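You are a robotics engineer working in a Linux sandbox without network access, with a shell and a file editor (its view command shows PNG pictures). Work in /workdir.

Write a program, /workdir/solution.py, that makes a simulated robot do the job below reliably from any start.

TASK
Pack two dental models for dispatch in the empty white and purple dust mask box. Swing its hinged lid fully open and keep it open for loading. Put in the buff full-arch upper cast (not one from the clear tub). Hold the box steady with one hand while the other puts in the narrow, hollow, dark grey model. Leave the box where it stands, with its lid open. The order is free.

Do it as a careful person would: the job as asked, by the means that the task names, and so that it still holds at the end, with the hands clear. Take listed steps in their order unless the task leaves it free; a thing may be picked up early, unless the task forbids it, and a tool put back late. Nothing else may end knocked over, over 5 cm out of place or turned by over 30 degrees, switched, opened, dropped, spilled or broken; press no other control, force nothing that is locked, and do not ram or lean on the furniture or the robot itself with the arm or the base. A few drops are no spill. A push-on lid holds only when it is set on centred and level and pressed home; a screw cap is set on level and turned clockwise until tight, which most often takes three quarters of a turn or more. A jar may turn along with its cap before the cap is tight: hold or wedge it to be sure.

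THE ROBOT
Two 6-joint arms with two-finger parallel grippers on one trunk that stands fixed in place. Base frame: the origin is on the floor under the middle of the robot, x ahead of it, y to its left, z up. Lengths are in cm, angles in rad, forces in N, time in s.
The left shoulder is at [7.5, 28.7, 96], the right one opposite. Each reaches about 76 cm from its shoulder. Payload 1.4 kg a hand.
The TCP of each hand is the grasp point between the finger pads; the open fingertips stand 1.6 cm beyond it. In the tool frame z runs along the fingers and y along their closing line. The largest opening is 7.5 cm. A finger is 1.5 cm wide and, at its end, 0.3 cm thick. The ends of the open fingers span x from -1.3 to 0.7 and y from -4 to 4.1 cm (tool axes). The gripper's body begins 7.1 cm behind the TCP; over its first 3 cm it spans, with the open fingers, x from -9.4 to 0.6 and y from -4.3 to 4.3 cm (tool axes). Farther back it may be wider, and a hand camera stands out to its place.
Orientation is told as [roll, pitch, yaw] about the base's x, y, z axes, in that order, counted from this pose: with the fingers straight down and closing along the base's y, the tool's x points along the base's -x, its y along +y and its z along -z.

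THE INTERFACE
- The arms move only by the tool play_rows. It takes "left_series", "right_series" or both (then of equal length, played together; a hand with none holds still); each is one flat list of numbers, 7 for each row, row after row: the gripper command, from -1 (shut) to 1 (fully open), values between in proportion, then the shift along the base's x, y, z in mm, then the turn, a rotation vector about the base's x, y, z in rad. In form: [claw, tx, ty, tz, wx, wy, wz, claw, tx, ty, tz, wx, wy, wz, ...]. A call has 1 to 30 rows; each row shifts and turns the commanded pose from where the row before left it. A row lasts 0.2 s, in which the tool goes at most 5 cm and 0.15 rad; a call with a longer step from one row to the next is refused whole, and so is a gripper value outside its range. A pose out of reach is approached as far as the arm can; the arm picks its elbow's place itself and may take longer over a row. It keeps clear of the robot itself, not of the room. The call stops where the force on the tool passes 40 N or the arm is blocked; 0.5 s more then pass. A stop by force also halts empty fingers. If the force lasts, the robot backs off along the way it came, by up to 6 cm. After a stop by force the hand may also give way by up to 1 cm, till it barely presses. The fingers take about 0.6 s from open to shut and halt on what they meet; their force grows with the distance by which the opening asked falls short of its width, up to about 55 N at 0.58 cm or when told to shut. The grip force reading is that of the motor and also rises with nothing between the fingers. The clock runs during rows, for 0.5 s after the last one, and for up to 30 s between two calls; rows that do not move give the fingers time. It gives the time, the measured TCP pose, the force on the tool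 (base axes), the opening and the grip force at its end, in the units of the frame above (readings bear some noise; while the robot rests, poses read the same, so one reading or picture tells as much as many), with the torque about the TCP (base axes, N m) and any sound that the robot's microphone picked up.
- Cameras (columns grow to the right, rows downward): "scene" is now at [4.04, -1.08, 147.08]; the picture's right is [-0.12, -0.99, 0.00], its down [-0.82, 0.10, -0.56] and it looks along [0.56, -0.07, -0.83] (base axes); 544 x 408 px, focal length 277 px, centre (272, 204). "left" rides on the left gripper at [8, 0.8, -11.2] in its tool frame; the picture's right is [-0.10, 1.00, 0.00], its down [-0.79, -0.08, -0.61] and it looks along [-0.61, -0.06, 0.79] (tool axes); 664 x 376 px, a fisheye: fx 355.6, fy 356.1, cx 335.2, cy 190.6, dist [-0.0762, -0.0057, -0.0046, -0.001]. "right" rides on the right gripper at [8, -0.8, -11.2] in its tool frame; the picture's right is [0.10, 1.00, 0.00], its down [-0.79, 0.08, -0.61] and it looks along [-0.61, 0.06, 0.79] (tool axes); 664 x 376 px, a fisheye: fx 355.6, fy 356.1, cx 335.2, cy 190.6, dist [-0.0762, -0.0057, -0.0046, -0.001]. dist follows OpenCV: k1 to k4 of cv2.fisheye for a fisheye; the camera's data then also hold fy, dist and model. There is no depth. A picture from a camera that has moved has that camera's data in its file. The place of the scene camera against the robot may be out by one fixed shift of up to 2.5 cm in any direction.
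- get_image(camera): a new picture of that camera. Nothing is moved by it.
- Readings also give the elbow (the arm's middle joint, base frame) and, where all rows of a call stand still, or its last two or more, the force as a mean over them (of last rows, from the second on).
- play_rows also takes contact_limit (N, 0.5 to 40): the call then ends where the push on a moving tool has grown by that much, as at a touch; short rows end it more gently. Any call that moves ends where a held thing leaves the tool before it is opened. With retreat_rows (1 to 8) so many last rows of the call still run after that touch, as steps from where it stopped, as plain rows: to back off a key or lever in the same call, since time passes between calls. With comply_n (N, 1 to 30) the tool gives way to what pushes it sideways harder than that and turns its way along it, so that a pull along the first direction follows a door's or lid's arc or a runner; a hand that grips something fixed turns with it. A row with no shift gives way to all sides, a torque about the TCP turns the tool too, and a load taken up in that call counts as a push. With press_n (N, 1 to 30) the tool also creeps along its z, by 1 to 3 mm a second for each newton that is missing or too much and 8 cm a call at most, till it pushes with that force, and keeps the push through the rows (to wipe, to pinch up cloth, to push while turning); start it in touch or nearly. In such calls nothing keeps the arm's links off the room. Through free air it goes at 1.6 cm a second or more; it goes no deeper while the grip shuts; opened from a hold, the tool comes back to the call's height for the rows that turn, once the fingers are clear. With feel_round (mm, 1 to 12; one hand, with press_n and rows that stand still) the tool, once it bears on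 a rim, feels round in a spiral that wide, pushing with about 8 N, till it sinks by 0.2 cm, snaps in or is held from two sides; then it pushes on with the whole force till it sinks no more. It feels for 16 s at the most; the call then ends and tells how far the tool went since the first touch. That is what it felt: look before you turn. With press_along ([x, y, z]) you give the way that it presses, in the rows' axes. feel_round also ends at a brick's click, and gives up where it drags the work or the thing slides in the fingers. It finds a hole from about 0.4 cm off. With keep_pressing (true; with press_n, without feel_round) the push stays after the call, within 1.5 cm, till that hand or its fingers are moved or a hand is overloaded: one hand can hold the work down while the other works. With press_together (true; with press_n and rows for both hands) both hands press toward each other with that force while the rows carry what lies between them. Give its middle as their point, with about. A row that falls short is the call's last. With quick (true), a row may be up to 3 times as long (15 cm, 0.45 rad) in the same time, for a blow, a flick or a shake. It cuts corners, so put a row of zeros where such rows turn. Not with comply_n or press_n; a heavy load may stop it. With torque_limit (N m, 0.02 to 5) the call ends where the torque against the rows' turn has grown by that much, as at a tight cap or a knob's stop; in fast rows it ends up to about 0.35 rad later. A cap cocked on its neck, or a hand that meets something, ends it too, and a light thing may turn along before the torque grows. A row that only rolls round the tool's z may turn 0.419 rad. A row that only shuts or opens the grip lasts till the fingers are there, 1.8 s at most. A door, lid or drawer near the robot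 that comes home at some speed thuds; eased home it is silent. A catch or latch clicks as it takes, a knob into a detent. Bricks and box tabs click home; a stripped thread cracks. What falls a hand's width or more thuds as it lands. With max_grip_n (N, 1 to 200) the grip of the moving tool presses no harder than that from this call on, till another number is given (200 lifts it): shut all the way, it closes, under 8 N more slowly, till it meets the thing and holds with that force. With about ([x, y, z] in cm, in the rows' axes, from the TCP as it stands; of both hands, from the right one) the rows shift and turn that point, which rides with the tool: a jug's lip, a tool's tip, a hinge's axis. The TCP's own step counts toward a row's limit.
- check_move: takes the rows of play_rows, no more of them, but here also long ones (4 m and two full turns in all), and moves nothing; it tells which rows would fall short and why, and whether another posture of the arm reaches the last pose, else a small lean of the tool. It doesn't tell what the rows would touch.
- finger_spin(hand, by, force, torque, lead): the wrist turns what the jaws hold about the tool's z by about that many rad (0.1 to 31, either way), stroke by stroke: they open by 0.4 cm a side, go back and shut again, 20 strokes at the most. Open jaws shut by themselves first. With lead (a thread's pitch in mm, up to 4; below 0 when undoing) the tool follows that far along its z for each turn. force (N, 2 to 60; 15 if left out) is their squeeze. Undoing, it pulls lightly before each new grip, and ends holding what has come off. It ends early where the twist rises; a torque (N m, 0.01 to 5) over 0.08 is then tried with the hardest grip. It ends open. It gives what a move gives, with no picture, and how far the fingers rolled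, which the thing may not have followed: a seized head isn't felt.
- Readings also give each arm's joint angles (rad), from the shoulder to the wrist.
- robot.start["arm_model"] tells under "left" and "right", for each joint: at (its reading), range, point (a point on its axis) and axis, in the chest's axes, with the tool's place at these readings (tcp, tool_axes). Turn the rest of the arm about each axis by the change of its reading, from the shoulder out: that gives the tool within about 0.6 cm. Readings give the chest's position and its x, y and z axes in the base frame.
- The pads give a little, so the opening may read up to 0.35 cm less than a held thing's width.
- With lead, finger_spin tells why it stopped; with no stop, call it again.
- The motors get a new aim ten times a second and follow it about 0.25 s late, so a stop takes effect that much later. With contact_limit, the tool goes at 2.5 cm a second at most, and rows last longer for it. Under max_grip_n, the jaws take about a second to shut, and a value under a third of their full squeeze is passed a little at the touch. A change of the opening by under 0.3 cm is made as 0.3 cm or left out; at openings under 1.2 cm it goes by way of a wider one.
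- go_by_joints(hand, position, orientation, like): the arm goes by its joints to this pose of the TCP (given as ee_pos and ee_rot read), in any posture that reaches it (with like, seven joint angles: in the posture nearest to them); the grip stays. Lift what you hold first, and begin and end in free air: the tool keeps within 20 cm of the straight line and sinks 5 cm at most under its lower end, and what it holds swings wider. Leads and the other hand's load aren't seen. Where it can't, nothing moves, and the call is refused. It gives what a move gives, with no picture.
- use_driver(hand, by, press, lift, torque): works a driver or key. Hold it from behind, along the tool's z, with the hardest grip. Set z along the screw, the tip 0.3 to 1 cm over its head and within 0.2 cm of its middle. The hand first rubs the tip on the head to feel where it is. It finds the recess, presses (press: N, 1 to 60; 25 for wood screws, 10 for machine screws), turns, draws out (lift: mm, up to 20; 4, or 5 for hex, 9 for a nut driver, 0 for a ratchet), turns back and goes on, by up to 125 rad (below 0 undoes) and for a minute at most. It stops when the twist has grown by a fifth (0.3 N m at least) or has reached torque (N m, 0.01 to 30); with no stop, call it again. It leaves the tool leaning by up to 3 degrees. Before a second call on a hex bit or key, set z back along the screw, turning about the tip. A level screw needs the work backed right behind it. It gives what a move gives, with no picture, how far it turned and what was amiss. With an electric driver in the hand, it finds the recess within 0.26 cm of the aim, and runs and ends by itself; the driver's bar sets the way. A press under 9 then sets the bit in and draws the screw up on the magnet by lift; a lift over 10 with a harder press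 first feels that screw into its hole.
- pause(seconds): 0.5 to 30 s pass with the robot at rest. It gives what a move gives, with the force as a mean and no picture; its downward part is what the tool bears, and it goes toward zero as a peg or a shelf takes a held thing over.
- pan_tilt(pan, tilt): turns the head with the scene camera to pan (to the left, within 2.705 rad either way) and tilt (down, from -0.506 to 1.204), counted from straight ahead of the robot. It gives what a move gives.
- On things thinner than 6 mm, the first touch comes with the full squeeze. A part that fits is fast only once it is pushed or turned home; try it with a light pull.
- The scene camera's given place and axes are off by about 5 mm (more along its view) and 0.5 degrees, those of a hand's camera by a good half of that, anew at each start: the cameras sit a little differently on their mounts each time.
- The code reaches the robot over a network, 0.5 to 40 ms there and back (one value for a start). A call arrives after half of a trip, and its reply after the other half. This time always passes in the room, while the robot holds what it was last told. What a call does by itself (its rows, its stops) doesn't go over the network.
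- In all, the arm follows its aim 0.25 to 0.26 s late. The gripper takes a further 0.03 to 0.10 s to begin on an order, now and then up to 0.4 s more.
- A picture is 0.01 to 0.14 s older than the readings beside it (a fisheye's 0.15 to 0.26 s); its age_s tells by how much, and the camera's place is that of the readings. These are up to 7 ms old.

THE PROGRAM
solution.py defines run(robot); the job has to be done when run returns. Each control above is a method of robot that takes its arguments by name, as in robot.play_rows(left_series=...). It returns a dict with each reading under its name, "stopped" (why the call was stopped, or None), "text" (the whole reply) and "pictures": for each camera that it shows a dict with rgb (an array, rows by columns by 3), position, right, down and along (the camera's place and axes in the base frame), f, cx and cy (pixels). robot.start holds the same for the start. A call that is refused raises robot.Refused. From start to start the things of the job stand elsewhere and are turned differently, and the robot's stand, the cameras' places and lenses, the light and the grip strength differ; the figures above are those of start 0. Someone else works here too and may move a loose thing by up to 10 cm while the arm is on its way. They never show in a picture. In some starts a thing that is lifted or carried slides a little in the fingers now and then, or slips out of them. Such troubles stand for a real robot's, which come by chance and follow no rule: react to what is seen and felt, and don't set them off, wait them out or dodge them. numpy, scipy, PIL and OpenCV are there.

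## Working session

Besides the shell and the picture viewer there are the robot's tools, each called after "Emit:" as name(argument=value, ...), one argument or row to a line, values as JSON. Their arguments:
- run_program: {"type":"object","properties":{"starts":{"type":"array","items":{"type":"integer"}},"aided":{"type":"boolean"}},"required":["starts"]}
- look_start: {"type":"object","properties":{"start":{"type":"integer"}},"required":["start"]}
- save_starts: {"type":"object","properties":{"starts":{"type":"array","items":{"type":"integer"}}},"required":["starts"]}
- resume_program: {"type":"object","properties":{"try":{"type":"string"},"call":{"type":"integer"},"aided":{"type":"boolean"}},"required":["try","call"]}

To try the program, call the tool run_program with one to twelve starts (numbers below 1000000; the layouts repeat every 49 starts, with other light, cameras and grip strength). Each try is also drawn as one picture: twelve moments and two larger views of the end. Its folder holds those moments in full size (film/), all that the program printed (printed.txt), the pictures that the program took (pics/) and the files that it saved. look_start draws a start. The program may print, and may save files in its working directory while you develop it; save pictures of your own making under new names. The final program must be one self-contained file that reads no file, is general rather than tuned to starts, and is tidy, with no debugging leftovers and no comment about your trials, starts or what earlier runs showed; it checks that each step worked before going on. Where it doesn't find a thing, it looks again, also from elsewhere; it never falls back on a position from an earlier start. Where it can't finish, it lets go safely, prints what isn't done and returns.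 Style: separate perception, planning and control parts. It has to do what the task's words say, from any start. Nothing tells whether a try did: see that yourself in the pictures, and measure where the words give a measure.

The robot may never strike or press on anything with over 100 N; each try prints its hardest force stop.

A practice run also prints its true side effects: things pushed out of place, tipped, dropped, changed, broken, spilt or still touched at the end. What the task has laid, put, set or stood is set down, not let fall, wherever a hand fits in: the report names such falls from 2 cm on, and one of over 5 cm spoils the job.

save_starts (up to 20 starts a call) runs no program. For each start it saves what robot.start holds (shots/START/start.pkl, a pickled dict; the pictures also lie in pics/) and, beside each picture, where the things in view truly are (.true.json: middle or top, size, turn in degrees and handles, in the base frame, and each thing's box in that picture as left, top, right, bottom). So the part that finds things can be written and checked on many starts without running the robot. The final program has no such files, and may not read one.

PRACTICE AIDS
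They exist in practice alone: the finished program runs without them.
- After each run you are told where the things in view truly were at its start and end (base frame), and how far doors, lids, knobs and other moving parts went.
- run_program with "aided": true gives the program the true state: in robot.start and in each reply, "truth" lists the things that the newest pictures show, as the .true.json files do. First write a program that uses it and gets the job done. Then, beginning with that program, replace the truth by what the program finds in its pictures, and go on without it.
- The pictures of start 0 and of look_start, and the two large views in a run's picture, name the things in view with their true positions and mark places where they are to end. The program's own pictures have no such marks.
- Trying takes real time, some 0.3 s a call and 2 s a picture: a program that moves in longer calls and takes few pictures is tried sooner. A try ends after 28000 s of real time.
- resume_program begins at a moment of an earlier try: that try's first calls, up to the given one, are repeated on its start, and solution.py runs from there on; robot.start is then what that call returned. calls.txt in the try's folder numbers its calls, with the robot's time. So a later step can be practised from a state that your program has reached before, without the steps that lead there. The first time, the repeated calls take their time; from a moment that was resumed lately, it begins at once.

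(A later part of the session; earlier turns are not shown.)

Emit:
run_program(
  starts=[17,59,60,50,52,53,54,55,56,58],
  aided=true,
)

```text
start 17: the program ran to its end; ended at 497 s after 157 calls; force stops 0; side effects: none; picture: runs/024_start17/film.png
truly, at the start (base frame, cm): dust mask box lid middle [61.5, 0.2, 80.9], turned to -0.0 degrees (shut 0.0, open 110.0); buff upper cast middle [45.1, -9.2, 75.4], turned 40.0 degrees; dust mask box middle [61.5, 0.2, 77.4], turned 39.0 degrees; hollow printed model middle [41.4, 13.5, 75.4], turned 75.0 degrees; small base former middle [54.2, 28.7, 75.6], turned -90.0 degrees; white cast scrap middle [59.2, 35.6, 76.7], turned -66.0 degrees
truly, at the end (base frame, cm): dust mask box lid middle [57.7, 4.9, 85.1], turned to 109.9 degrees (shut 0.0, open 110.0); buff upper cast middle [62.9, -0.5, 75.8], turned 164.0 degrees; dust mask box middle [61.7, 0.1, 77.4], turned 40.0 degrees; hollow printed model middle [58.1, -3.0, 75.8], turned 18.0 degrees; handpiece middle [48.4, 54.8, 75.3], turned 53.0 degrees; collet ring middle [48.8, 54.4, 75.3], turned to 0.0 degrees (shut 0.0, open 60.0)
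truly, parts that move: dust mask box lid turns from 0 (shut) to 110 (open) degrees: -0 at the start, -0 to 110 on the way, 109.9 at the end; collet ring turns from 0 (shut) to 60 (open) degrees: 0 at the start, 0 to 0 on the way, 0 at the end
Setback: the buff cast has been moved
Setback: stopped in row 5 (left hand): the held thing left the tool; the commanded pose is now the measured one

start 59: the program ran to its end; ended at 640 s after 201 calls; force stops 0; side effects: print hollow broken; picture: runs/024_start59/film.png
truly, at the start (base frame, cm): dust mask box lid middle [68.9, 1.1, 80.9], turned to -0.0 degrees (shut 0.0, open 110.0); buff upper cast middle [49.3, -6.6, 75.4], turned -1.0 degrees; dust mask box middle [68.9, 1.1, 77.4], turned 93.0 degrees; hollow printed model middle [48.8, 11.3, 75.4], turned 138.0 degrees; microfibre cloth middle [55.2, -47.2, 74.3], its own corners [[42.8, -36.5, 74.3], [44.2, -58.8, 74.4], [66.9, -57.5, 74.3], [65.4, -35.2, 74.4]], 100% lying open; sponge middle [43.0, -75.0, 75.6]
truly, at the end (base frame, cm): dust mask box lid middle [60.9, 0.1, 85.1], turned to 109.8 degrees (shut 0.0, open 110.0); buff upper cast middle [66.9, 3.0, 75.8], turned 55.0 degrees; dust mask box middle [67.1, 1.1, 77.4], turned 99.0 degrees; hollow printed model middle [734.7, 79.6, -5998.6], turned 139.0 degrees; handpiece middle [48.4, 59.8, 75.3], turned 53.0 degrees; collet ring middle [48.8, 59.4, 75.3], turned to 0.0 degrees (shut 0.0, open 60.0)
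truly, parts that move: dust mask box lid turns from 0 (shut) to 110 (open) degrees: -0 at the start, -0 to 110 on the way, 109.8 at the end; collet ring turns from 0 (shut) to 60 (open) degrees: 0 at the start, 0 to 0 on the way, 0 at the end
Setback: stopped in row 3 (left hand): the held thing left the tool; the commanded pose is now the measured one
Setback: the dark model is not to be seen where it was
Setback: the dark model is not to be seen where it was
Not done: put in the dark model

start 60: the program ran to its end; ended at 557 s after 165 calls; force stops 1, the hardest at 148 N; side effects: print hollow broken; picture: runs/024_start60/film.png
truly, at the start (base frame, cm): dust mask box lid middle [67.0, 8.6, 80.9], turned to -0.0 degrees (shut 0.0, open 110.0); buff upper cast middle [46.1, -14.1, 75.4], turned 113.0 degrees; dust mask box middle [67.0, 8.6, 77.4], turned 81.0 degrees; hollow printed model middle [48.7, 22.6, 75.4], turned 172.0 degrees; small base former middle [54.2, 33.7, 75.6], turned -90.0 degrees
truly, at the end (base frame, cm): dust mask box lid middle [60.2, 10.4, 85.1], turned to 110.0 degrees (shut 0.0, open 110.0); dust mask box middle [66.3, 8.8, 77.4], turned 76.0 degrees; hollow printed model middle [734.9, 79.5, -5998.6], turned 171.0 degrees; handpiece middle [48.4, 59.8, 75.3], turned 53.0 degrees; collet ring middle [48.8, 59.4, 75.3], turned to 0.0 degrees (shut 0.0, open 60.0)
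truly, parts that move: dust mask box lid turns from 0 (shut) to 110 (open) degrees: -0 at the start, -0 to 110 on the way, 110 at the end; collet ring turns from 0 (shut) to 60 (open) degrees: 0 at the start, 0 to 0 on the way, 0 at the end
Setback: stopped in row 1 (left hand): the force on the tool passed its limit at 148 N (the readings are from after the stop); the commanded pose is now the measured one
Setback: the dark model is not to be seen where it was
Not done: put in the dark model

start 50: the program ran to its end; ended at 463 s after 153 calls; force stops 0; side effects: print hollow broken; picture: runs/024_start50/film.png
truly, at the start (base frame, cm): dust mask box lid middle [61.9, -0.2, 80.9], turned to -0.0 degrees (shut 0.0, open 110.0); buff upper cast middle [37.8, -6.8, 75.4], turned -133.0 degrees; dust mask box middle [61.9, -0.2, 77.4], turned -90.0 degrees; hollow printed model middle [56.9, 14.9, 75.4], turned -53.0 degrees; small base former middle [49.2, 33.8, 75.6], turned -90.0 degrees
truly, at the end (base frame, cm): dust mask box lid middle [70.0, -0.2, 85.1], turned to 110.0 degrees (shut 0.0, open 110.0); buff upper cast middle [65.2, 0.0, 75.8], turned 114.0 degrees; dust mask box middle [63.7, -0.2, 77.4], turned -90.0 degrees; hollow printed model middle [730.4, 80.0, -5998.6], turned -53.0 degrees; handpiece middle [43.4, 59.8, 75.3], turned 53.0 degrees; collet ring middle [43.8, 59.4, 75.3], turned to 0.0 degrees (shut 0.0, open 60.0); microfibre cloth middle [50.2, -47.2, 74.3], its own corners [[37.8, -36.5, 74.3], [39.2, -58.8, 74.4], [61.9, -57.5, 74.3], [60.4, -35.2, 74.4]], 100% lying open; premolar denture tooth middle [47.3, 63.3, 74.3], turned -40.0 degrees; pink wax rod middle [47.8, 62.8, 74.2], turned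 -141.0 degrees; sponge middle [38.0, -75.0, 75.6]; small base former middle [49.2, 33.8, 75.6], turned -90.0 degrees; white cast scrap middle [54.2, 40.6, 76.7], turned -66.0 degrees
truly, parts that move: dust mask box lid turns from 0 (shut) to 110 (open) degrees: -0 at the start, -0 to 110 on the way, 110 at the end; collet ring turns from 0 (shut) to 60 (open) degrees: 0 at the start, 0 to 0 on the way, 0 at the end
Setback: stopped in row 2 (left hand): the held thing left the tool; the commanded pose is now the measured one
Setback: the dark model is not to be seen where it was
Not done: put in the dark model

start 52: the program ran to its end; ended at 394 s after 121 calls; force stops 0; side effects: none; picture: runs/024_start52/film.png
truly, at the start (base frame, cm): dust mask box lid middle [60.4, -3.8, 80.9], turned to -0.0 degrees (shut 0.0, open 110.0); buff upper cast middle [47.4, -22.2, 75.4], turned 160.0 degrees; dust mask box middle [60.4, -3.8, 77.4], turned 175.0 degrees; hollow printed model middle [46.3, 7.2, 75.4], turned -23.0 degrees; small base former middle [54.2, 28.7, 75.6], turned -90.0 degrees
truly, at the end (base frame, cm): dust mask box lid middle [59.9, -10.4, 85.1], turned to 110.0 degrees (shut 0.0, open 110.0); buff upper cast middle [59.4, -4.1, 75.8], turned 140.0 degrees; dust mask box middle [60.6, -4.2, 77.4], turned 174.0 degrees; hollow printed model middle [66.1, -4.2, 78.1], turned -152.0 degrees; handpiece middle [48.4, 54.8, 75.3], turned 53.0 degrees; collet ring middle [48.8, 54.4, 75.3], turned to 0.0 degrees (shut 0.0, open 60.0)
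truly, parts that move: dust mask box lid turns from 0 (shut) to 110 (open) degrees: -0 at the start, -0 to 110 on the way, 110 at the end; collet ring turns from 0 (shut) to 60 (open) degrees: 0 at the start, 0 to 0 on the way, 0 at the end

start 53: the program ran to its end; ended at 601 s after 179 calls; force stops 0; side effects: print hollow broken; picture: runs/024_start53/film.png
truly, at the start (base frame, cm): dust mask box lid middle [63.3, 2.4, 80.9], turned to -0.0 degrees (shut 0.0, open 110.0); buff upper cast middle [41.3, -9.7, 75.4], turned 178.0 degrees; dust mask box middle [63.3, 2.4, 77.4], turned -131.0 degrees; hollow printed model middle [40.3, 19.6, 75.4], turned -86.0 degrees; small base former middle [54.2, 28.8, 75.6], turned -90.0 degrees
truly, at the end (base frame, cm): dust mask box lid middle [68.8, -2.6, 85.1], turned to 110.0 degrees (shut 0.0, open 110.0); buff upper cast middle [63.3, 0.6, 75.8], turned -176.0 degrees; dust mask box middle [64.5, 2.0, 77.4], turned -137.0 degrees; hollow printed model middle [735.4, 74.9, -5998.6], turned -89.0 degrees; handpiece middle [48.4, 54.8, 75.3], turned 53.0 degrees; collet ring middle [48.8, 54.4, 75.3], turned to 0.0 degrees (shut 0.0, open 60.0)
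truly, parts that move: dust mask box lid turns from 0 (shut) to 110 (open) degrees: -0 at the start, -0 to 110 on the way, 110 at the end; collet ring turns from 0 (shut) to 60 (open) degrees: 0 at the start, 0 to 0 on the way, 0 at the end
Setback: the buff cast has been moved
Setback: stopped in row 3 (left hand): the held thing left the tool; the commanded pose is now the measured one
Setback: the dark model is not to be seen where it was
Not done: put in the dark model

start 54: the program ran to its end; ended at 476 s after 129 calls; force stops 1, the hardest at 140 N; side effects: print hollow broken; picture: runs/024_start54/film.png
truly, at the start (base frame, cm): dust mask box lid middle [59.4, -3.4, 80.9], turned to -0.0 degrees (shut 0.0, open 110.0); buff upper cast middle [40.2, -14.5, 75.4], turned -138.0 degrees; dust mask box middle [59.4, -3.4, 77.4], turned 35.0 degrees; hollow printed model middle [42.5, 24.2, 75.4], turned 168.0 degrees; small base former middle [54.2, 23.7, 75.6], turned -90.0 degrees
truly, at the end (base frame, cm): dust mask box lid middle [55.8, 2.0, 85.1], turned to 110.0 degrees (shut 0.0, open 110.0); buff upper cast middle [58.2, -2.7, 75.8], turned -149.0 degrees; dust mask box middle [59.3, -3.2, 77.4], turned 34.0 degrees; hollow printed model middle [735.0, 69.5, -5998.5], turned 168.0 degrees; fine bur middle [42.0, 56.5, 75.0], turned 54.0 degrees; handpiece middle [48.4, 49.8, 75.3], turned 53.0 degrees; collet ring middle [48.8, 49.4, 75.3], turned to 0.0 degrees (shut 0.0, open 60.0)
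truly, parts that move: dust mask box lid turns from 0 (shut) to 110 (open) degrees: -0 at the start, -0 to 110 on the way, 110 at the end; collet ring turns from 0 (shut) to 60 (open) degrees: 0 at the start, 0 to 0 on the way, 0 at the end
Setback: stopped in row 2 (left hand): the force on the tool passed its limit at 140 N (the readings are from after the stop); the commanded pose is now the measured one
Setback: the dark model is not to be seen where it was
Not done: put in the dark model

start 55: the program ran to its end; ended at 686 s after 209 calls; force stops 0; side effects: print hollow broken; picture: runs/024_start55/film.png
truly, at the start (base frame, cm): dust mask box lid middle [61.0, -2.7, 80.9], turned to -0.0 degrees (shut 0.0, open 110.0); buff upper cast middle [51.6, -27.2, 75.4], turned -168.0 degrees; dust mask box middle [61.0, -2.7, 77.4], turned 87.0 degrees; hollow printed model middle [37.7, 13.6, 75.4], turned 41.0 degrees; small base former middle [54.2, 28.7, 75.6], turned -90.0 degrees; white cast scrap middle [59.2, 35.6, 76.7], turned -66.0 degrees; yellow cast scrap middle [62.8, 34.5, 77.4], turned -121.0 degrees
truly, at the end (base frame, cm): dust mask box lid middle [52.6, -3.0, 85.1], turned to 110.0 degrees (shut 0.0, open 110.0); buff upper cast middle [59.5, -6.2, 75.8], turned 81.0 degrees; dust mask box middle [58.9, -2.8, 77.4], turned 92.0 degrees; hollow printed model middle [734.8, 75.2, -5998.6], turned 42.0 degrees; handpiece middle [48.4, 54.8, 75.3], turned 53.0 degrees; collet ring middle [48.8, 54.4, 75.3], turned to 0.0 degrees (shut 0.0, open 60.0)
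truly, parts that move: dust mask box lid turns from 0 (shut) to 110 (open) degrees: -0 at the start, -0 to 110 on the way, 110 at the end; collet ring turns from 0 (shut) to 60 (open) degrees: 0 at the start, 0 to 0 on the way, 0 at the end
Setback: stopped in row 6 (right hand): the held thing left the tool; the commanded pose is now the measured one
Setback: stopped in row 7 (right hand): the held thing left the tool; the commanded pose is now the measured one
Setback: stopped in row 3 (left hand): the held thing left the tool; the commanded pose is now the measured one
Setback: the dark model is not to be seen where it was
Not done: put in the dark model

start 56: the program ran to its end; ended at 512 s after 138 calls; force stops 1, the hardest at 40 N; side effects: print hollow broken; picture: runs/024_start56/film.png
truly, at the start (base frame, cm): dust mask box lid middle [55.9, -1.0, 80.9], turned to -0.0 degrees (shut 0.0, open 110.0); buff upper cast middle [47.0, -28.9, 75.4], turned 163.0 degrees; dust mask box middle [55.9, -1.0, 77.4], turned -110.0 degrees; hollow printed model middle [66.6, 15.6, 75.4], turned 144.0 degrees
truly, at the end (base frame, cm): dust mask box lid middle [61.7, -3.2, 85.1], turned to 110.0 degrees (shut 0.0, open 110.0); buff upper cast middle [55.0, -3.6, 75.8], turned 58.0 degrees; dust mask box middle [55.8, -1.3, 77.4], turned -108.0 degrees; hollow printed model middle [739.7, 74.6, -5998.6], turned 149.0 degrees; fine bur middle [47.0, 61.5, 75.0], turned 54.0 degrees
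truly, parts that move: dust mask box lid turns from 0 (shut) to 110 (open) degrees: -0 at the start, -0 to 110 on the way, 110 at the end; collet ring turns from 0 (shut) to 60 (open) degrees: 0 at the start, 0 to 0 on the way, 0 at the end
Setback: the dark model has been moved
Setback: stopped in row 3 (left hand): the force on the tool passed its limit at 40 N (the readings are from after the stop); the commanded pose is now the measured one
Setback: the dark model is not to be seen where it was
Not done: put in the dark model

start 58: the program ran to its end; ended at 432 s after 140 calls; force stops 0; side effects: print hollow broken; picture: runs/024_start58/film.png
truly, at the start (base frame, cm): dust mask box lid middle [51.9, 1.9, 80.9], turned to -0.0 degrees (shut 0.0, open 110.0); buff upper cast middle [41.7, -13.8, 75.4], turned 0.0 degrees; dust mask box middle [51.9, 1.9, 77.4], turned -45.0 degrees; hollow printed model middle [39.6, 23.8, 75.4], turned 5.0 degrees; small base former middle [54.2, 28.8, 75.6], turned -90.0 degrees
truly, at the end (base frame, cm): dust mask box lid middle [56.5, 6.6, 85.1], turned to 110.0 degrees (shut 0.0, open 110.0); buff upper cast middle [54.9, 0.2, 75.8], turned -54.0 degrees; dust mask box middle [52.3, 2.0, 77.4], turned -43.0 degrees; hollow printed model middle [735.1, 75.4, -5998.6], turned 3.0 degrees; handpiece middle [48.4, 54.8, 75.3], turned 53.0 degrees; collet ring middle [48.8, 54.4, 75.3], turned to 0.0 degrees (shut 0.0, open 60.0)
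truly, parts that move: dust mask box lid turns from 0 (shut) to 110 (open) degrees: -0 at the start, -0 to 110 on the way, 110 at the end; collet ring turns from 0 (shut) to 60 (open) degrees: 0 at the start, 0 to 0 on the way, 0 at the end
```

```bash
cd /workdir && ls && wc -l src/*.py && cat src/e_job.py
```

```text
build.py
carve.py
crop.py
dev
dry.py
fits.pkl
fr.py
grid.py
hulls.pkl
kin0.py
lg.sh
lib.py
loft.py
loft_c.pkl
loft_m.pkl
mont.py
mounts.pkl
offs.pkl
pics
pu.py
runs
shots
snapm.py
solution.py
src
src_bak1
src_bak2
src_bak3
start0
t_b2.py
t_b3.py
t_cal.py
t_fing.py
t_fit.py
t_h2.py
t_in.py
t_j.py
t_j2.py
t_j3.py
t_jl.py
t_jl2.py
t_kf.py
t_kf2.py
t_lid.py
t_lid2.py
t_m.py
t_mount.py
t_off.py
t_off2.py
t_off3.py
t_off4.py
t_p2.py
t_p3.py
t_plan.py
t_re.py
t_roles.py
t_self.py
t_snap.py
t_th.py
t_top.py
t_x.py
tab.py
tex0.py
v
   368 src/a_geom.py
   452 src/b_see.py
   202 src/b_things.py
   609 src/c_plan.py
   124 src/d_control.py
   456 src/e_job.py
  2211 total

# =====================================================================================
# The job
# =====================================================================================

PARK = {side: posture(side, (np.array([20.0, 48 * sign, 105]), tool_axes(0.9 * sign, 0.2, 0, 0)))
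        for side, sign in zip(SIDES, (1, -1))}
HEAD_AIMS = ((0.0, 0.85), (0.3, 0.75), (-0.3, 0.95))
HEAD_PLAY = np.diag([1.3] * 3 + [0.006] * 3) ** 2
GRIP_FORCE = {CAST: 45, MODEL: 45}
WIDE_ENOUGH_FOR_A_FINGER = 0.35
EMPTY_GAP = 0.7
GREATEST_FALL = 4.5
MOST_STEPS = 16


class Worker:
    """What is known of the bench, and the ways to move over it and to look at it."""

    def __init__(self, robot):
        self.body = Body(robot)
        self.rng = np.random.default_rng(0)
        self.box, self.clutter, self.things = None, None, {}
        self.handled, self.packed, self.lost, self.released = set(), set(), set(), {}
        self.calibrated, self.head_offset = False, NO_OFFSET
        self.open_enough = LID_STOP - np.radians(1.5)
        self.gaps = dict.fromkeys(SIDES, FULL_GAP)
        self.loads = dict.fromkeys(SIDES)

    def room(self):
        return Room(self.box, {side: bias.local for side, bias in self.body.biases.items()}, dict(self.things),
                    self.clutter, {side: (self.body.joints(side), self.gaps[side]) for side in SIDES})

    # ------------------------------------------------------------ moving

    def travel(self, side, goal):
        """Take an arm to a posture by a clear way."""
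        start = self.body.joints(side)
        if np.abs(goal - start).max() > 0.04:
            way, cost = plan_path(self.room(), side, start, goal, self.gaps[side], self.rng, self.loads[side])
            if cost > 15:
                raise Setback(f"no clear way for the {side} arm")
            self.body.follow({side: way})

    def glide(self, goals, pace=1.0, free=True):
        """Take hands straight to poses."""
        ways = {}
        for side, goal in goals.items():
            here = self.body.pose(side)
            shares = np.linspace(0, 1, 5)[:, None]
            ways[side] = posture(side, (here[0] + shares * (goal[0] - here[0]),
                                        rotation(shares * turn_between(here[1], goal[1])) @ here[1]))
            ways[side][0] = self.body.joints(side)
        self.body.follow(ways, pace, free)

    def held_back(self, side, move, step):
        return (tip_of(self.body.pose(side)) - tip_of(move.at(step))) @ move.out

    def descend(self, side, move, steps, near=1.4):
        """Come in along a move by stages, each of which makes up for the error of the one before.

        The hand may be held up within near cm of the move's end.
        """
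        def reached(step):
            self.glide({side: move.at(step)})
            return self.held_back(side, move, step) < 0.8

        if not all(reached(step) or reached(step) for step in steps) and self.held_back(side, move, 0.0) > near:
            raise Setback(f"something is in the way of the {side} hand")

    def bear_on(self, moves, firmness):
        """Creep in along moves until the hands are held back by so many cm in all; give the step they were sent to."""
        def held_back(step):
            return sum(self.held_back(side, move, step) for side, move in moves.items())

        lag = np.clip(held_back(0.6), 0, 0.6)
        for step in np.arange(0.3, -1.9, -0.3):
            self.body.follow({side: [posture(side, move.at(step + 0.3)), posture(side, move.at(step))]
                              for side, move in moves.items()}, free=False)
            if held_back(step) > lag + firmness:
                break
        return step

    def open_to(self, gaps):
        gaps = {side: gap for side, gap in gaps.items() if gap != self.gaps[side]}
        if gaps:
            self.body.set_gap(gaps)
            self.gaps.update(gaps)

    def park(self):
        if self.box is None:
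            self.body.follow({side: [self.body.joints(side), PARK[side]] for side in SIDES})
        for side in sorted(SIDES, key=lambda side: -self.body.pose(side)[0][2]) if self.box else ():
            self.travel(side, PARK[side])
        for bias in self.body.biases.values():
            bias.local = bias.overall

    def go_look(self, side, target, distance, **wishes):
        pose, _ = plan_look(self.room(), side, target, distance, self.gaps[side], self.rng, **wishes)
        self.travel(side, posture(side, pose))

    # ------------------------------------------------------------ looking

    def look(self, side):
        """A new view of a hand's camera, and the hand's offset in it."""
        view = self.body.view(side)
        return view, self.body.biases[side].offset(view)

    def map_bench(self, view):
        """Find the models that are still to be packed, and the clutter, in a picture of the head camera."""
        top = Top(view, self.head_offset, self.box, (22, -62), (98, 66), 0.2)
        for shape in (CAST, MODEL):
            find = None if shape in self.packed else top.best_find(shape, self.box, shape in self.handled)
            if find:
                self.things[shape] = find.pose
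        self.clutter = top.clutter(self.box, self.things)

    def spot_box(self, lids):
        """Search the whole bench for the box with the head camera, turning the head if need be."""
        for aim in HEAD_AIMS:
            self.body.turn_head(*aim)
            view = self.body.view("scene")
            sighting = search_box(view, self.head_offset, lids)
            if sighting:
                return view, sighting.box
        raise Setback("the box is not to be seen")

    def calibrate(self):
        """Find the shut box, and measure by it how the arms and the head truly lie against their readings."""
        view, box = self.spot_box([0.0])
        self.box = replace(box, lid=0.0)
        self.map_bench(view)
        views = {}
        for side in SIDES:
            self.go_look(side, self.box.middle, 28)
            views[side] = self.body.view(side)
            self.park()
        sightings = align_hands(views, {side: self.body.biases[side].expect(views[side]) for side in SIDES}, self.box)
        view = self.body.view("scene")
        box = replace(sightings["left"].box, lid=0.0)
        overview = BoxFitter(view).fit(box, (0.01, 0.03, 0.002), NO_OFFSET, HEAD_PLAY)
        if min(sighting.share for sighting in (overview, *sightings.values())) < 0.6:
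            raise Setback("the cameras do not agree on the box")
        self.box, self.head_offset, self.calibrated = box, overview.offset, True
        for side, sighting in sightings.items():
            self.body.biases[side].take_in(views[side], sighting)
        self.map_bench(view)

    def survey(self):
        """Measure the box, its lid and what lies on the bench anew with the head camera."""
        view = self.body.view("scene")
        sighting = track_box(view, self.head_offset, self.box)
        if not sighting:
            view, box = self.spot_box([0.0, 0.6, LID_STOP])
            sighting = track_box(view, self.head_offset, box)
        if not sighting:
            raise Setback("the box was lost from sight")
        self.move_box(sighting.box)
        self.map_bench(view)

    def move_box(self, box):
        """Take note of the box's new pose; what is packed goes with it."""
        change = compose(box.pose, inverse(self.box.pose))
        self.things.update({shape: compose(change, self.things[shape]) for shape in self.packed})
        self.box = replace(box, lid=LID_STOP if box.lid > self.open_enough else max(box.lid, 0.0))

    def fit_bias(self, side, view, spread=(0.01, 0.001, 0.04)):
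        """Refit an arm's bias to the box in its hand's picture. Gives the sighting if the picture bears it out."""
        bias = self.body.biases[side]
        sighting = BoxFitter(view).fit(self.box, spread, *bias.expect(view), 3)
        if sighting.share < 0.62 or sighting.support < 40:
            return None
        bias.take_in(view, sighting)
        return sighting

    def sight_box(self, side, nudged=False):
        """Measure a hand against the box, which may have been nudged; where its camera can't tell, ask the head."""
        sighting = self.fit_bias(side, self.body.view(side), (0.5, 0.06, 0.04) if nudged else (0.01, 0.001, 0.04))
        if not sighting:
            sighting = BoxFitter(self.body.view("scene")).fit(self.box, (0.5, 0.05, 0.04), self.head_offset)
            if sighting.share < 0.55 or sighting.support < 25:
                raise Setback("the box is not where it was")
        self.move_box(replace(sighting.box, lid=LID_STOP) if self.box.lid == LID_STOP else sighting.box)

    def sight_thing(self, side, shape, middle, least_fit=0.68):
        """Whether a hand's camera sees a thing on the bench round a place."""
        top = Top(*self.look(side), self.box, middle[:2] - 20, middle[:2] + 20, 0.12)
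        finds = [find for find in top.finds(shape, shape in self.handled)
                 if find.fit > least_fit and find.in_sight > 0.55 and np.linalg.norm(find.pose[0] - middle) < 15]
        if finds:
            self.things[shape] = finds[0].pose
        return bool(finds)

    def sight_closely(self, side, shape):
        """Whether a hand that is about to take a thing sees it where it should be."""
        find = Sheet.facing(*self.look(side), self.box, self.things[shape][0]).refind(shape, self.things[shape])
        if not find or find.fit < 0.68 or find.in_sight < 0.5 or np.linalg.norm(find.pose[0] - self.things[shape][0]) > 2.5:
            return False
        self.things[shape] = find.pose
        return True

    def sight_in_box(self, side, shape):
        """Whether a hand's camera sees a thing lie in the box."""
        view, middle = self.body.view(side), self.box.middle[:2]
        self.fit_bias(side, view)
        finds = Top(view, self.body.biases[side].offset(view), self.box, middle - 18, middle + 18, 0.12, True).finds(shape, True)
        if not finds or finds[0].fit < 0.4:
            return False
        if shape not in self.things or (finds[0].fit > 0.8 and finds[0].in_sight > 0.5):
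            self.things[shape] = finds[0].pose
        self.packed.add(shape)
        return True

    def look_into_box(self, side, shape, along):
        self.go_look(side, carried(self.box.pose, np.array([along, 0.0, 2.0])), 24, past_box=True)
        return self.sight_in_box(side, shape)

    def search(self, shape):
        """Look for a missing thing: in the box, with the head turned, then all round the box with the hands.

        One that was let go inside the box and is nowhere to be seen lies hidden there.
        """
        for side in SIDES:
            if any(self.look_into_box(side, shape, along) for along in (-4.5, 4.5)):
                return
            self.park()
        for aim in HEAD_AIMS[::-1]:
            self.body.turn_head(*aim)
            self.map_bench(self.body.view("scene"))
        if shape in self.things:
            return
        for side, sign in zip(SIDES, (1, -1)):
            for step in ((5, 14), (-14, 5), (-8, 25)):
                middle = self.box.middle + [step[0], sign * step[1], Shape.MIDDLE - RIM / 2]
                self.go_look(side, middle, 28, past_box=True)
                if self.sight_thing(side, shape, middle, 0.75):
                    return
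            self.park()
        if shape in self.released:
            self.things[shape] = compose(self.box.pose, self.released[shape])
            self.packed.add(shape)
        else:
            self.lost.add(shape)


class Job(Worker):
    """The steps of the job, each tried again after a setback."""

    def __init__(self, robot):
        super().__init__(robot)
        self.exits, self.sources = dict.fromkeys(SIDES), dict.fromkeys(SIDES)
        self.squeeze = 1.2

    # ------------------------------------------------------------ the lid

    def crack_lid(self):
        """Lift the lid a little way between the shut fingers of both hands."""
        crack = plan_crack(self.room(), self.rng)

        def moves(angle, away=0.0):
            return {side: Move(shifted(contact.following(angle), away * contact.away), -contact.press).on(self.box.pose)
                    for side, contact in crack.contacts.items()}

        def poses(step, angle, away=0.0):
            return {side: move.at(step) for side, move in moves(angle, away).items()}

        self.open_to(dict.fromkeys(SIDES, 0.0))
        for side in SIDES:
            self.travel(side, posture(side, poses(1.4, self.box.lid, 1.2)[side]))
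            self.sight_box(side)
        self.exits = {side: self.box.pose[1] @ (contact.away - contact.press) for side, contact in crack.contacts.items()}
        for step, away in ((1.4, 0.4), (1.1, 0.1), (0.6, 0.0)):
            self.glide(poses(step, self.box.lid, away))
        step = self.bear_on(moves(self.box.lid), self.squeeze)
        self.squeeze = min(self.squeeze + 0.4, 2.4)
        lift = [poses(step, angle) for angle in np.linspace(self.box.lid, crack.angle, 7)]
        self.body.follow({side: [posture(side, stage[side]) for stage in lift] for side in SIDES}, 0.5, free=False)
        self.body.follow({side: [posture(side, lift[-1][side]), posture(side, pose)]
                          for side, pose in poses(1.2, crack.angle, 0.8).items()}, 0.7)
        self.exits = dict.fromkeys(SIDES)
        self.box = replace(self.box, lid=crack.angle)

    def swing_lid(self):
        """Push the lid from below toward its stop. One that a full stroke moves no further stands at its stop."""
        stroke, before = plan_stroke(self.room(), self.rng), self.box.lid
        side = stroke.side

        def joints(pose):
            return posture(side, compose(self.box.pose, pose))

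        self.open_to({side: 0.0})
        self.go_look(side, self.box.middle + 3 * UP, 26, toward=self.box.pose[1] @ stroke.entry[1])
        self.sight_box(side)
        self.travel(side, joints(stroke.entry))
        way = [joints(pose) for pose in stroke.poses]
        for part in (way[:1], way[1:-2], way[-2:], [joints(stroke.leave)]):
            self.body.follow({side: [self.body.joints(side), *part]}, 0.8)
        self.box = replace(self.box, lid=min(stroke.angle, LID_STOP))
        if stroke.angle > LID_STOP and before > LID_STOP - np.radians(12):
            self.open_enough = before - np.radians(2)

    # ------------------------------------------------------------ the models

    def grasp(self, roles, shape, spot):
        """Shut the fingers on a thing where it lies, and give the plan by which it was taken."""
        side, transfer, expected = roles.side, roles.transfer, self.things[shape][0]
        for _ in range(2):
            self.open_to({side: FULL_GAP})
            self.go_look(side, expected, 22, past_box=True)
            if not self.sight_thing(side, shape, expected):
                del self.things[shape]
                raise Setback(f"the {shape.name} is not to be seen where it was")
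            if np.linalg.norm(self.things[shape][0] - expected) > 4.5:
                raise Setback(f"the {shape.name} has been moved")
            transfer = plan_transfer(self.room().holding(OTHER[side], roles.hold), side, shape, self.rng, spot, transfer)
            self.open_to({side: shape.gap})
            self.travel(side, posture(side, transfer.pick.on(self.things[shape]).at(5.3)))
            if self.sight_closely(side, shape):
                break
        self.handled.add(shape)
        move = self.sources[side] = transfer.pick.on(self.things[shape])
        self.exits[side] = 4.5 * move.out
        self.descend(side, move, (4.3, 3.2, 1.9, 0.8, 0.2))
        self.glide({side: shifted(move.pose, -0.3 * UP)}, free=False)
        self.body.set_gap({side: 0.0}, GRIP_FORCE[shape], 3)
        if abs(self.body.gap(side) - transfer.width) > 1.2:
            raise Setback(f"the fingers did not shut well on the {shape.name}")
        return transfer

    def lift(self, side, shape, transfer):
        self.gaps[side], self.loads[side] = release_gap(transfer.width), carried(transfer.held, shape.skin)
        self.exits[side] = 4.5 * UP
        del self.things[shape]
        self.released.pop(shape, None)
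        self.leave(side)
        self.check_grip(side, shape)

    def check_grip(self, side, shape):
        if self.body.gap(side) < EMPTY_GAP:
            raise Setback(f"the {shape.name} is not in the fingers")

    def place(self, side, shape, transfer):
        """Set a held thing down in the box and draw the fingers out."""
        self.travel(side, posture(side, transfer.place.on(self.box.pose).at(8.0)))
        self.check_grip(side, shape)
        self.sight_box(side, nudged=shape is MODEL)
        move = transfer.place.on(self.box.pose)
        self.exits[side] = 8.0 * move.out
        self.descend(side, move, (7.0, 5.8, 4.2, 2.6, 1.1, 0.0), np.clip(GREATEST_FALL - transfer.fall, 1.0, 2.6))
        self.check_grip(side, shape)
        self.loads[side] = None
        self.leave(side)
        position, axes = compose(move.pose, transfer.held)
        self.things[shape] = position - UP * transfer.fall, axes
        self.released[shape] = compose(inverse(self.box.pose), self.things[shape])

    def put_back(self, side):
        """Set a held thing down where it was taken from."""
        move = self.sources[side]
        self.travel(side, posture(side, shifted(move.pose, 4.5 * UP)))
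        for height in (2.0, 0.2):
            self.glide({side: shifted(move.pose, height * UP)})
        self.loads[side], self.exits[side] = None, 4.5 * move.out
        self.leave(side)

    def steady(self, side, hold):
        """Pinch a wall of the box, or press on its rim."""
        self.open_to({side: hold.gap})
        self.travel(side, posture(side, hold.move.on(self.box.pose).at(4.5)))
        self.sight_box(side)
        move = hold.move.on(self.box.pose)
        self.exits[side] = 4.0 * move.out
        if hold.gap:
            self.descend(side, move, (3.6, 2.5, 1.1, 0.0))
            self.body.set_gap({side: 0.0}, 6, 3)
            self.glide({side: shifted(move.pose, -0.5 * UP)}, free=False)
        else:
            self.descend(side, move, (3.0, 1.6, 0.6), 2.2)
            self.bear_on({side: move}, 0.6)

    def leave(self, side):
        """Draw a hand back from what it touches, letting go unless it carries a thing."""
        step, self.exits[side] = self.exits[side], None
        if step is not None:
            if self.loads[side] is None:
                self.body.set_gap({side: self.gaps[side]})
            self.glide({side: shifted(self.body.pose(side), step)})

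    def pack(self, shape):
        """Put a thing into the box and see that it lies there. The cast leaves the model its end of the box."""
        spot = None
        if shape is CAST and MODEL in self.things:
            later = plan_roles(self.room().without(CAST), MODEL, self.rng, True).transfer
            spot = np.copysign(5.0, -compose(later.place.pose, later.held)[0][0])
        roles = plan_roles(self.room(), shape, self.rng, shape is MODEL, spot)
        side = roles.side
        transfer = self.grasp(roles, shape, spot)
        if roles.hold:
            self.steady(OTHER[side], roles.hold)
        self.lift(side, shape, transfer)
        self.place(side, shape, transfer)
        self.sight_in_box(side, shape)
        self.leave(OTHER[side])
        self.look_into_box(side, shape, np.clip(self.released[shape][0][0], -5, 5))
        if shape not in self.packed:
            del self.things[shape]

    # ------------------------------------------------------------ the whole

    def undone(self):
        lid = [] if self.box and self.box.lid == LID_STOP else ["open the lid"]
        return lid + [f"put in the {shape.name}" for shape in (CAST, MODEL) if shape not in self.packed]

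    def next_step(self):
        """The step that is due, or None."""
        if self.box.lid < LID_STOP:
            return self.crack_lid if self.box.lid < WIDE_ENOUGH_FOR_A_FINGER else self.swing_lid
        for shape in (CAST, MODEL):
            if shape in self.things and shape not in self.packed:
                return partial(self.pack, shape)
            if shape not in self.packed | self.lost:
                return partial(self.search, shape)
        return None

    def stand_back(self):
        """Set down what is still held, let go of the box and take both arms out of the picture."""
        for side in sorted(SIDES, key=lambda side: self.loads[side] is None):
            if self.loads[side] is not None:
                self.body.set_gap({side: 0.0}, min(GRIP_FORCE.values()), 5)
                if self.body.gap(side) < EMPTY_GAP:
                    self.loads[side], self.gaps[side] = None, 0.0
            self.leave(side)
            if self.loads[side] is not None:
                self.put_back(side)
        self.park()

    def run(self):
        for steps_left in range(MOST_STEPS, -1, -1):
            try:
                self.stand_back()
                if self.calibrated:
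                    self.survey()
                else:
                    self.calibrate()
                step = self.next_step()
                if not (step and steps_left):
                    break
                step()
            except (Setback, self.body.robot.Refused) as setback:
                print("Setback:", setback)
        for part in self.undone():
            print("Not done:", part)


def run(robot):
    Job(robot).run()
```

```bash
cd /workdir && cat src/d_control.py
```

```text
# =====================================================================================
# Control: the arms follow ways in joint space, each joint led by its friction
# =====================================================================================

JOINT_FRICTION = np.radians([0.16, 0.0, 0.29, 0.22, 0.26, 0.2])
FRICTION_PER_CM_OF_REACH = np.radians([0.0, 0.0125, 0.0, 0.0, 0.0, 0.0])
ROWS_PER_CALL = 30


class Setback(Exception):
    """A step did not work out."""


class Arm:
    """What one arm was last told, and how its joints trail that. Its joint angles are as the motors read them."""

    def __init__(self, side, joints):
        self.side, self.claw = side, 1.0
        self.restart(joints)

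    def restart(self, joints):
        self.aim, self.heading = joints, np.zeros(6)

    def lead(self, joints):
        """How far the command must be ahead of the joints for them to get there."""
        reach = np.linalg.norm((pose_at(self.side, joints)[0] - SHOULDER[self.side])[:2])
        return (JOINT_FRICTION + FRICTION_PER_CM_OF_REACH * reach) * self.heading

    def rows(self, way):
        """One row for each posture of a way after its first."""
        aims, passed = [self.aim], way[0]
        for joints in way[1:]:
            moved = np.abs(joints - passed) > 0.002
            self.heading, passed = np.where(moved, np.sign(joints - passed), self.heading), np.where(moved, joints, passed)
            aims.append(joints + self.lead(joints))
        self.aim = aims[-1]
        places, axes = pose_at(self.side, np.array(aims))
        return np.hstack([10 * np.diff(places, axis=0), turn_between(axes[:-1], axes[1:])])

    def learn(self, joints):
        """Correct the record of the command by where a free motion came to rest."""
        self.aim = (self.aim + joints + self.lead(joints)) / 2


class Body:
    """The robot's arms, grippers and cameras. Its joints and poses are the true ones, as far as they are known."""

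    def __init__(self, robot):
        self.robot, self.reading = robot, robot.start
        self.arms = {side: Arm(side, self.read_joints(side)) for side in SIDES}
        self.biases = {side: Bias(side) for side in SIDES}
        self.mounts = {}

    def read_joints(self, side):
        return np.delete(np.array(self.reading[f"{side}_joint angles"], float), 2)

    def joints(self, side):
        return self.read_joints(side) + self.biases[side].local

    def pose(self, side):
        return pose_at(side, self.joints(side))

    def gap(self, side):
        return float(self.reading[f"{side}_finger_gap"])

    def view(self, camera):
        picture = self.robot.get_image(camera=camera)["pictures"][camera]
        arms = [arm_bulk(side, self.joints(side), round(self.gap(side))) for side in SIDES if side != camera]
        if camera not in SIDES:
            return View(picture, arms)
        tool = (np.array(self.reading[f"{camera}_ee_pos"], float),
                Rotation.from_euler("xyz", self.reading[f"{camera}_ee_rot"]).as_matrix() @ FINGERS_DOWN)
        hand = tool, self.read_joints(camera), self.gap(camera)
        if camera not in self.mounts:
            self.mounts[camera] = mount_shift(View(picture, arms, *hand))
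        return View(picture, arms, *hand, self.mounts[camera])

    def turn_head(self, pan, tilt):
        self.reading = self.robot.pan_tilt(pan=pan, tilt=tilt)

    def _play(self, rows, **options):
        """Play rows of the hands together, splitting any that is too long. A stop resets the commands of both."""
        longest = np.max([np.maximum(np.linalg.norm(part[:, :3], axis=1) / 48, np.linalg.norm(part[:, 3:], axis=1) / 0.145)
                          for part in rows.values()], 0)
        pieces = np.maximum(np.ceil(longest), 1).astype(int)
        series = {side: np.insert((part / pieces[:, None]).repeat(pieces, 0), 0, self.arms[side].claw, axis=1)
                  for side, part in rows.items()}
        for begin in range(0, pieces.sum(), ROWS_PER_CALL):
            call = {f"{side}_series": part[begin:begin + ROWS_PER_CALL].ravel().tolist() for side, part in series.items()}
            self.reading = self.robot.play_rows(**call, **options)
            if self.reading["stopped"]:
                break
        astray = any(np.abs(self.arms[side].aim - self.read_joints(side)).max() > 0.2 for side in rows)
        if self.reading["stopped"] or astray:
            for side in SIDES if self.reading["stopped"] else rows:
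                self.arms[side].restart(self.read_joints(side))
            raise Setback(self.reading["stopped"] or "an arm fell short of its aim")

    def follow(self, ways, pace=3.5, free=True):
        """Move along ways given as equally many postures for each side, at a pace in cm a row, gently at both ends."""
        knots = np.arange(len(next(iter(ways.values()))))
        fine = np.linspace(0, knots[-1], 40 * knots[-1] + 1)

        def postures(side, at):
            return np.stack([np.interp(at, knots, column) for column in np.array(ways[side]).T], 1)

        travel = np.zeros(len(fine) - 1)
        for side in ways:
            place, axes = pose_at(side, postures(side, fine))
            travel = np.max([travel, np.linalg.norm(np.diff(place, axis=0), axis=1),
                             28 * np.linalg.norm(turn_between(axes[:-1], axes[1:]), axis=1)], 0)
        done = np.cumsum(travel)
        effort = np.concatenate([[0], np.cumsum(travel / np.minimum(pace, 0.6 + 0.3 * np.minimum(done, done[-1] - done)) + 1e-9)])
        at = np.interp(np.linspace(0, effort[-1], int(effort[-1]) + 2), effort, fine)
        self._play({side: self.arms[side].rows(postures(side, np.append(at, at[-1])) - self.biases[side].local) for side in ways})
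        for side in ways if free else ():
            self.arms[side].learn(self.read_joints(side))

    def set_gap(self, gaps, force=200, rows=2):
        """Open or shut fingers to these gaps, pressing no harder than force."""
        for side, gap in gaps.items():
            self.arms[side].claw = 2 * gap / FULL_GAP - 1
        self._play({side: np.zeros((rows, 6)) for side in gaps}, max_grip_n=force)
```

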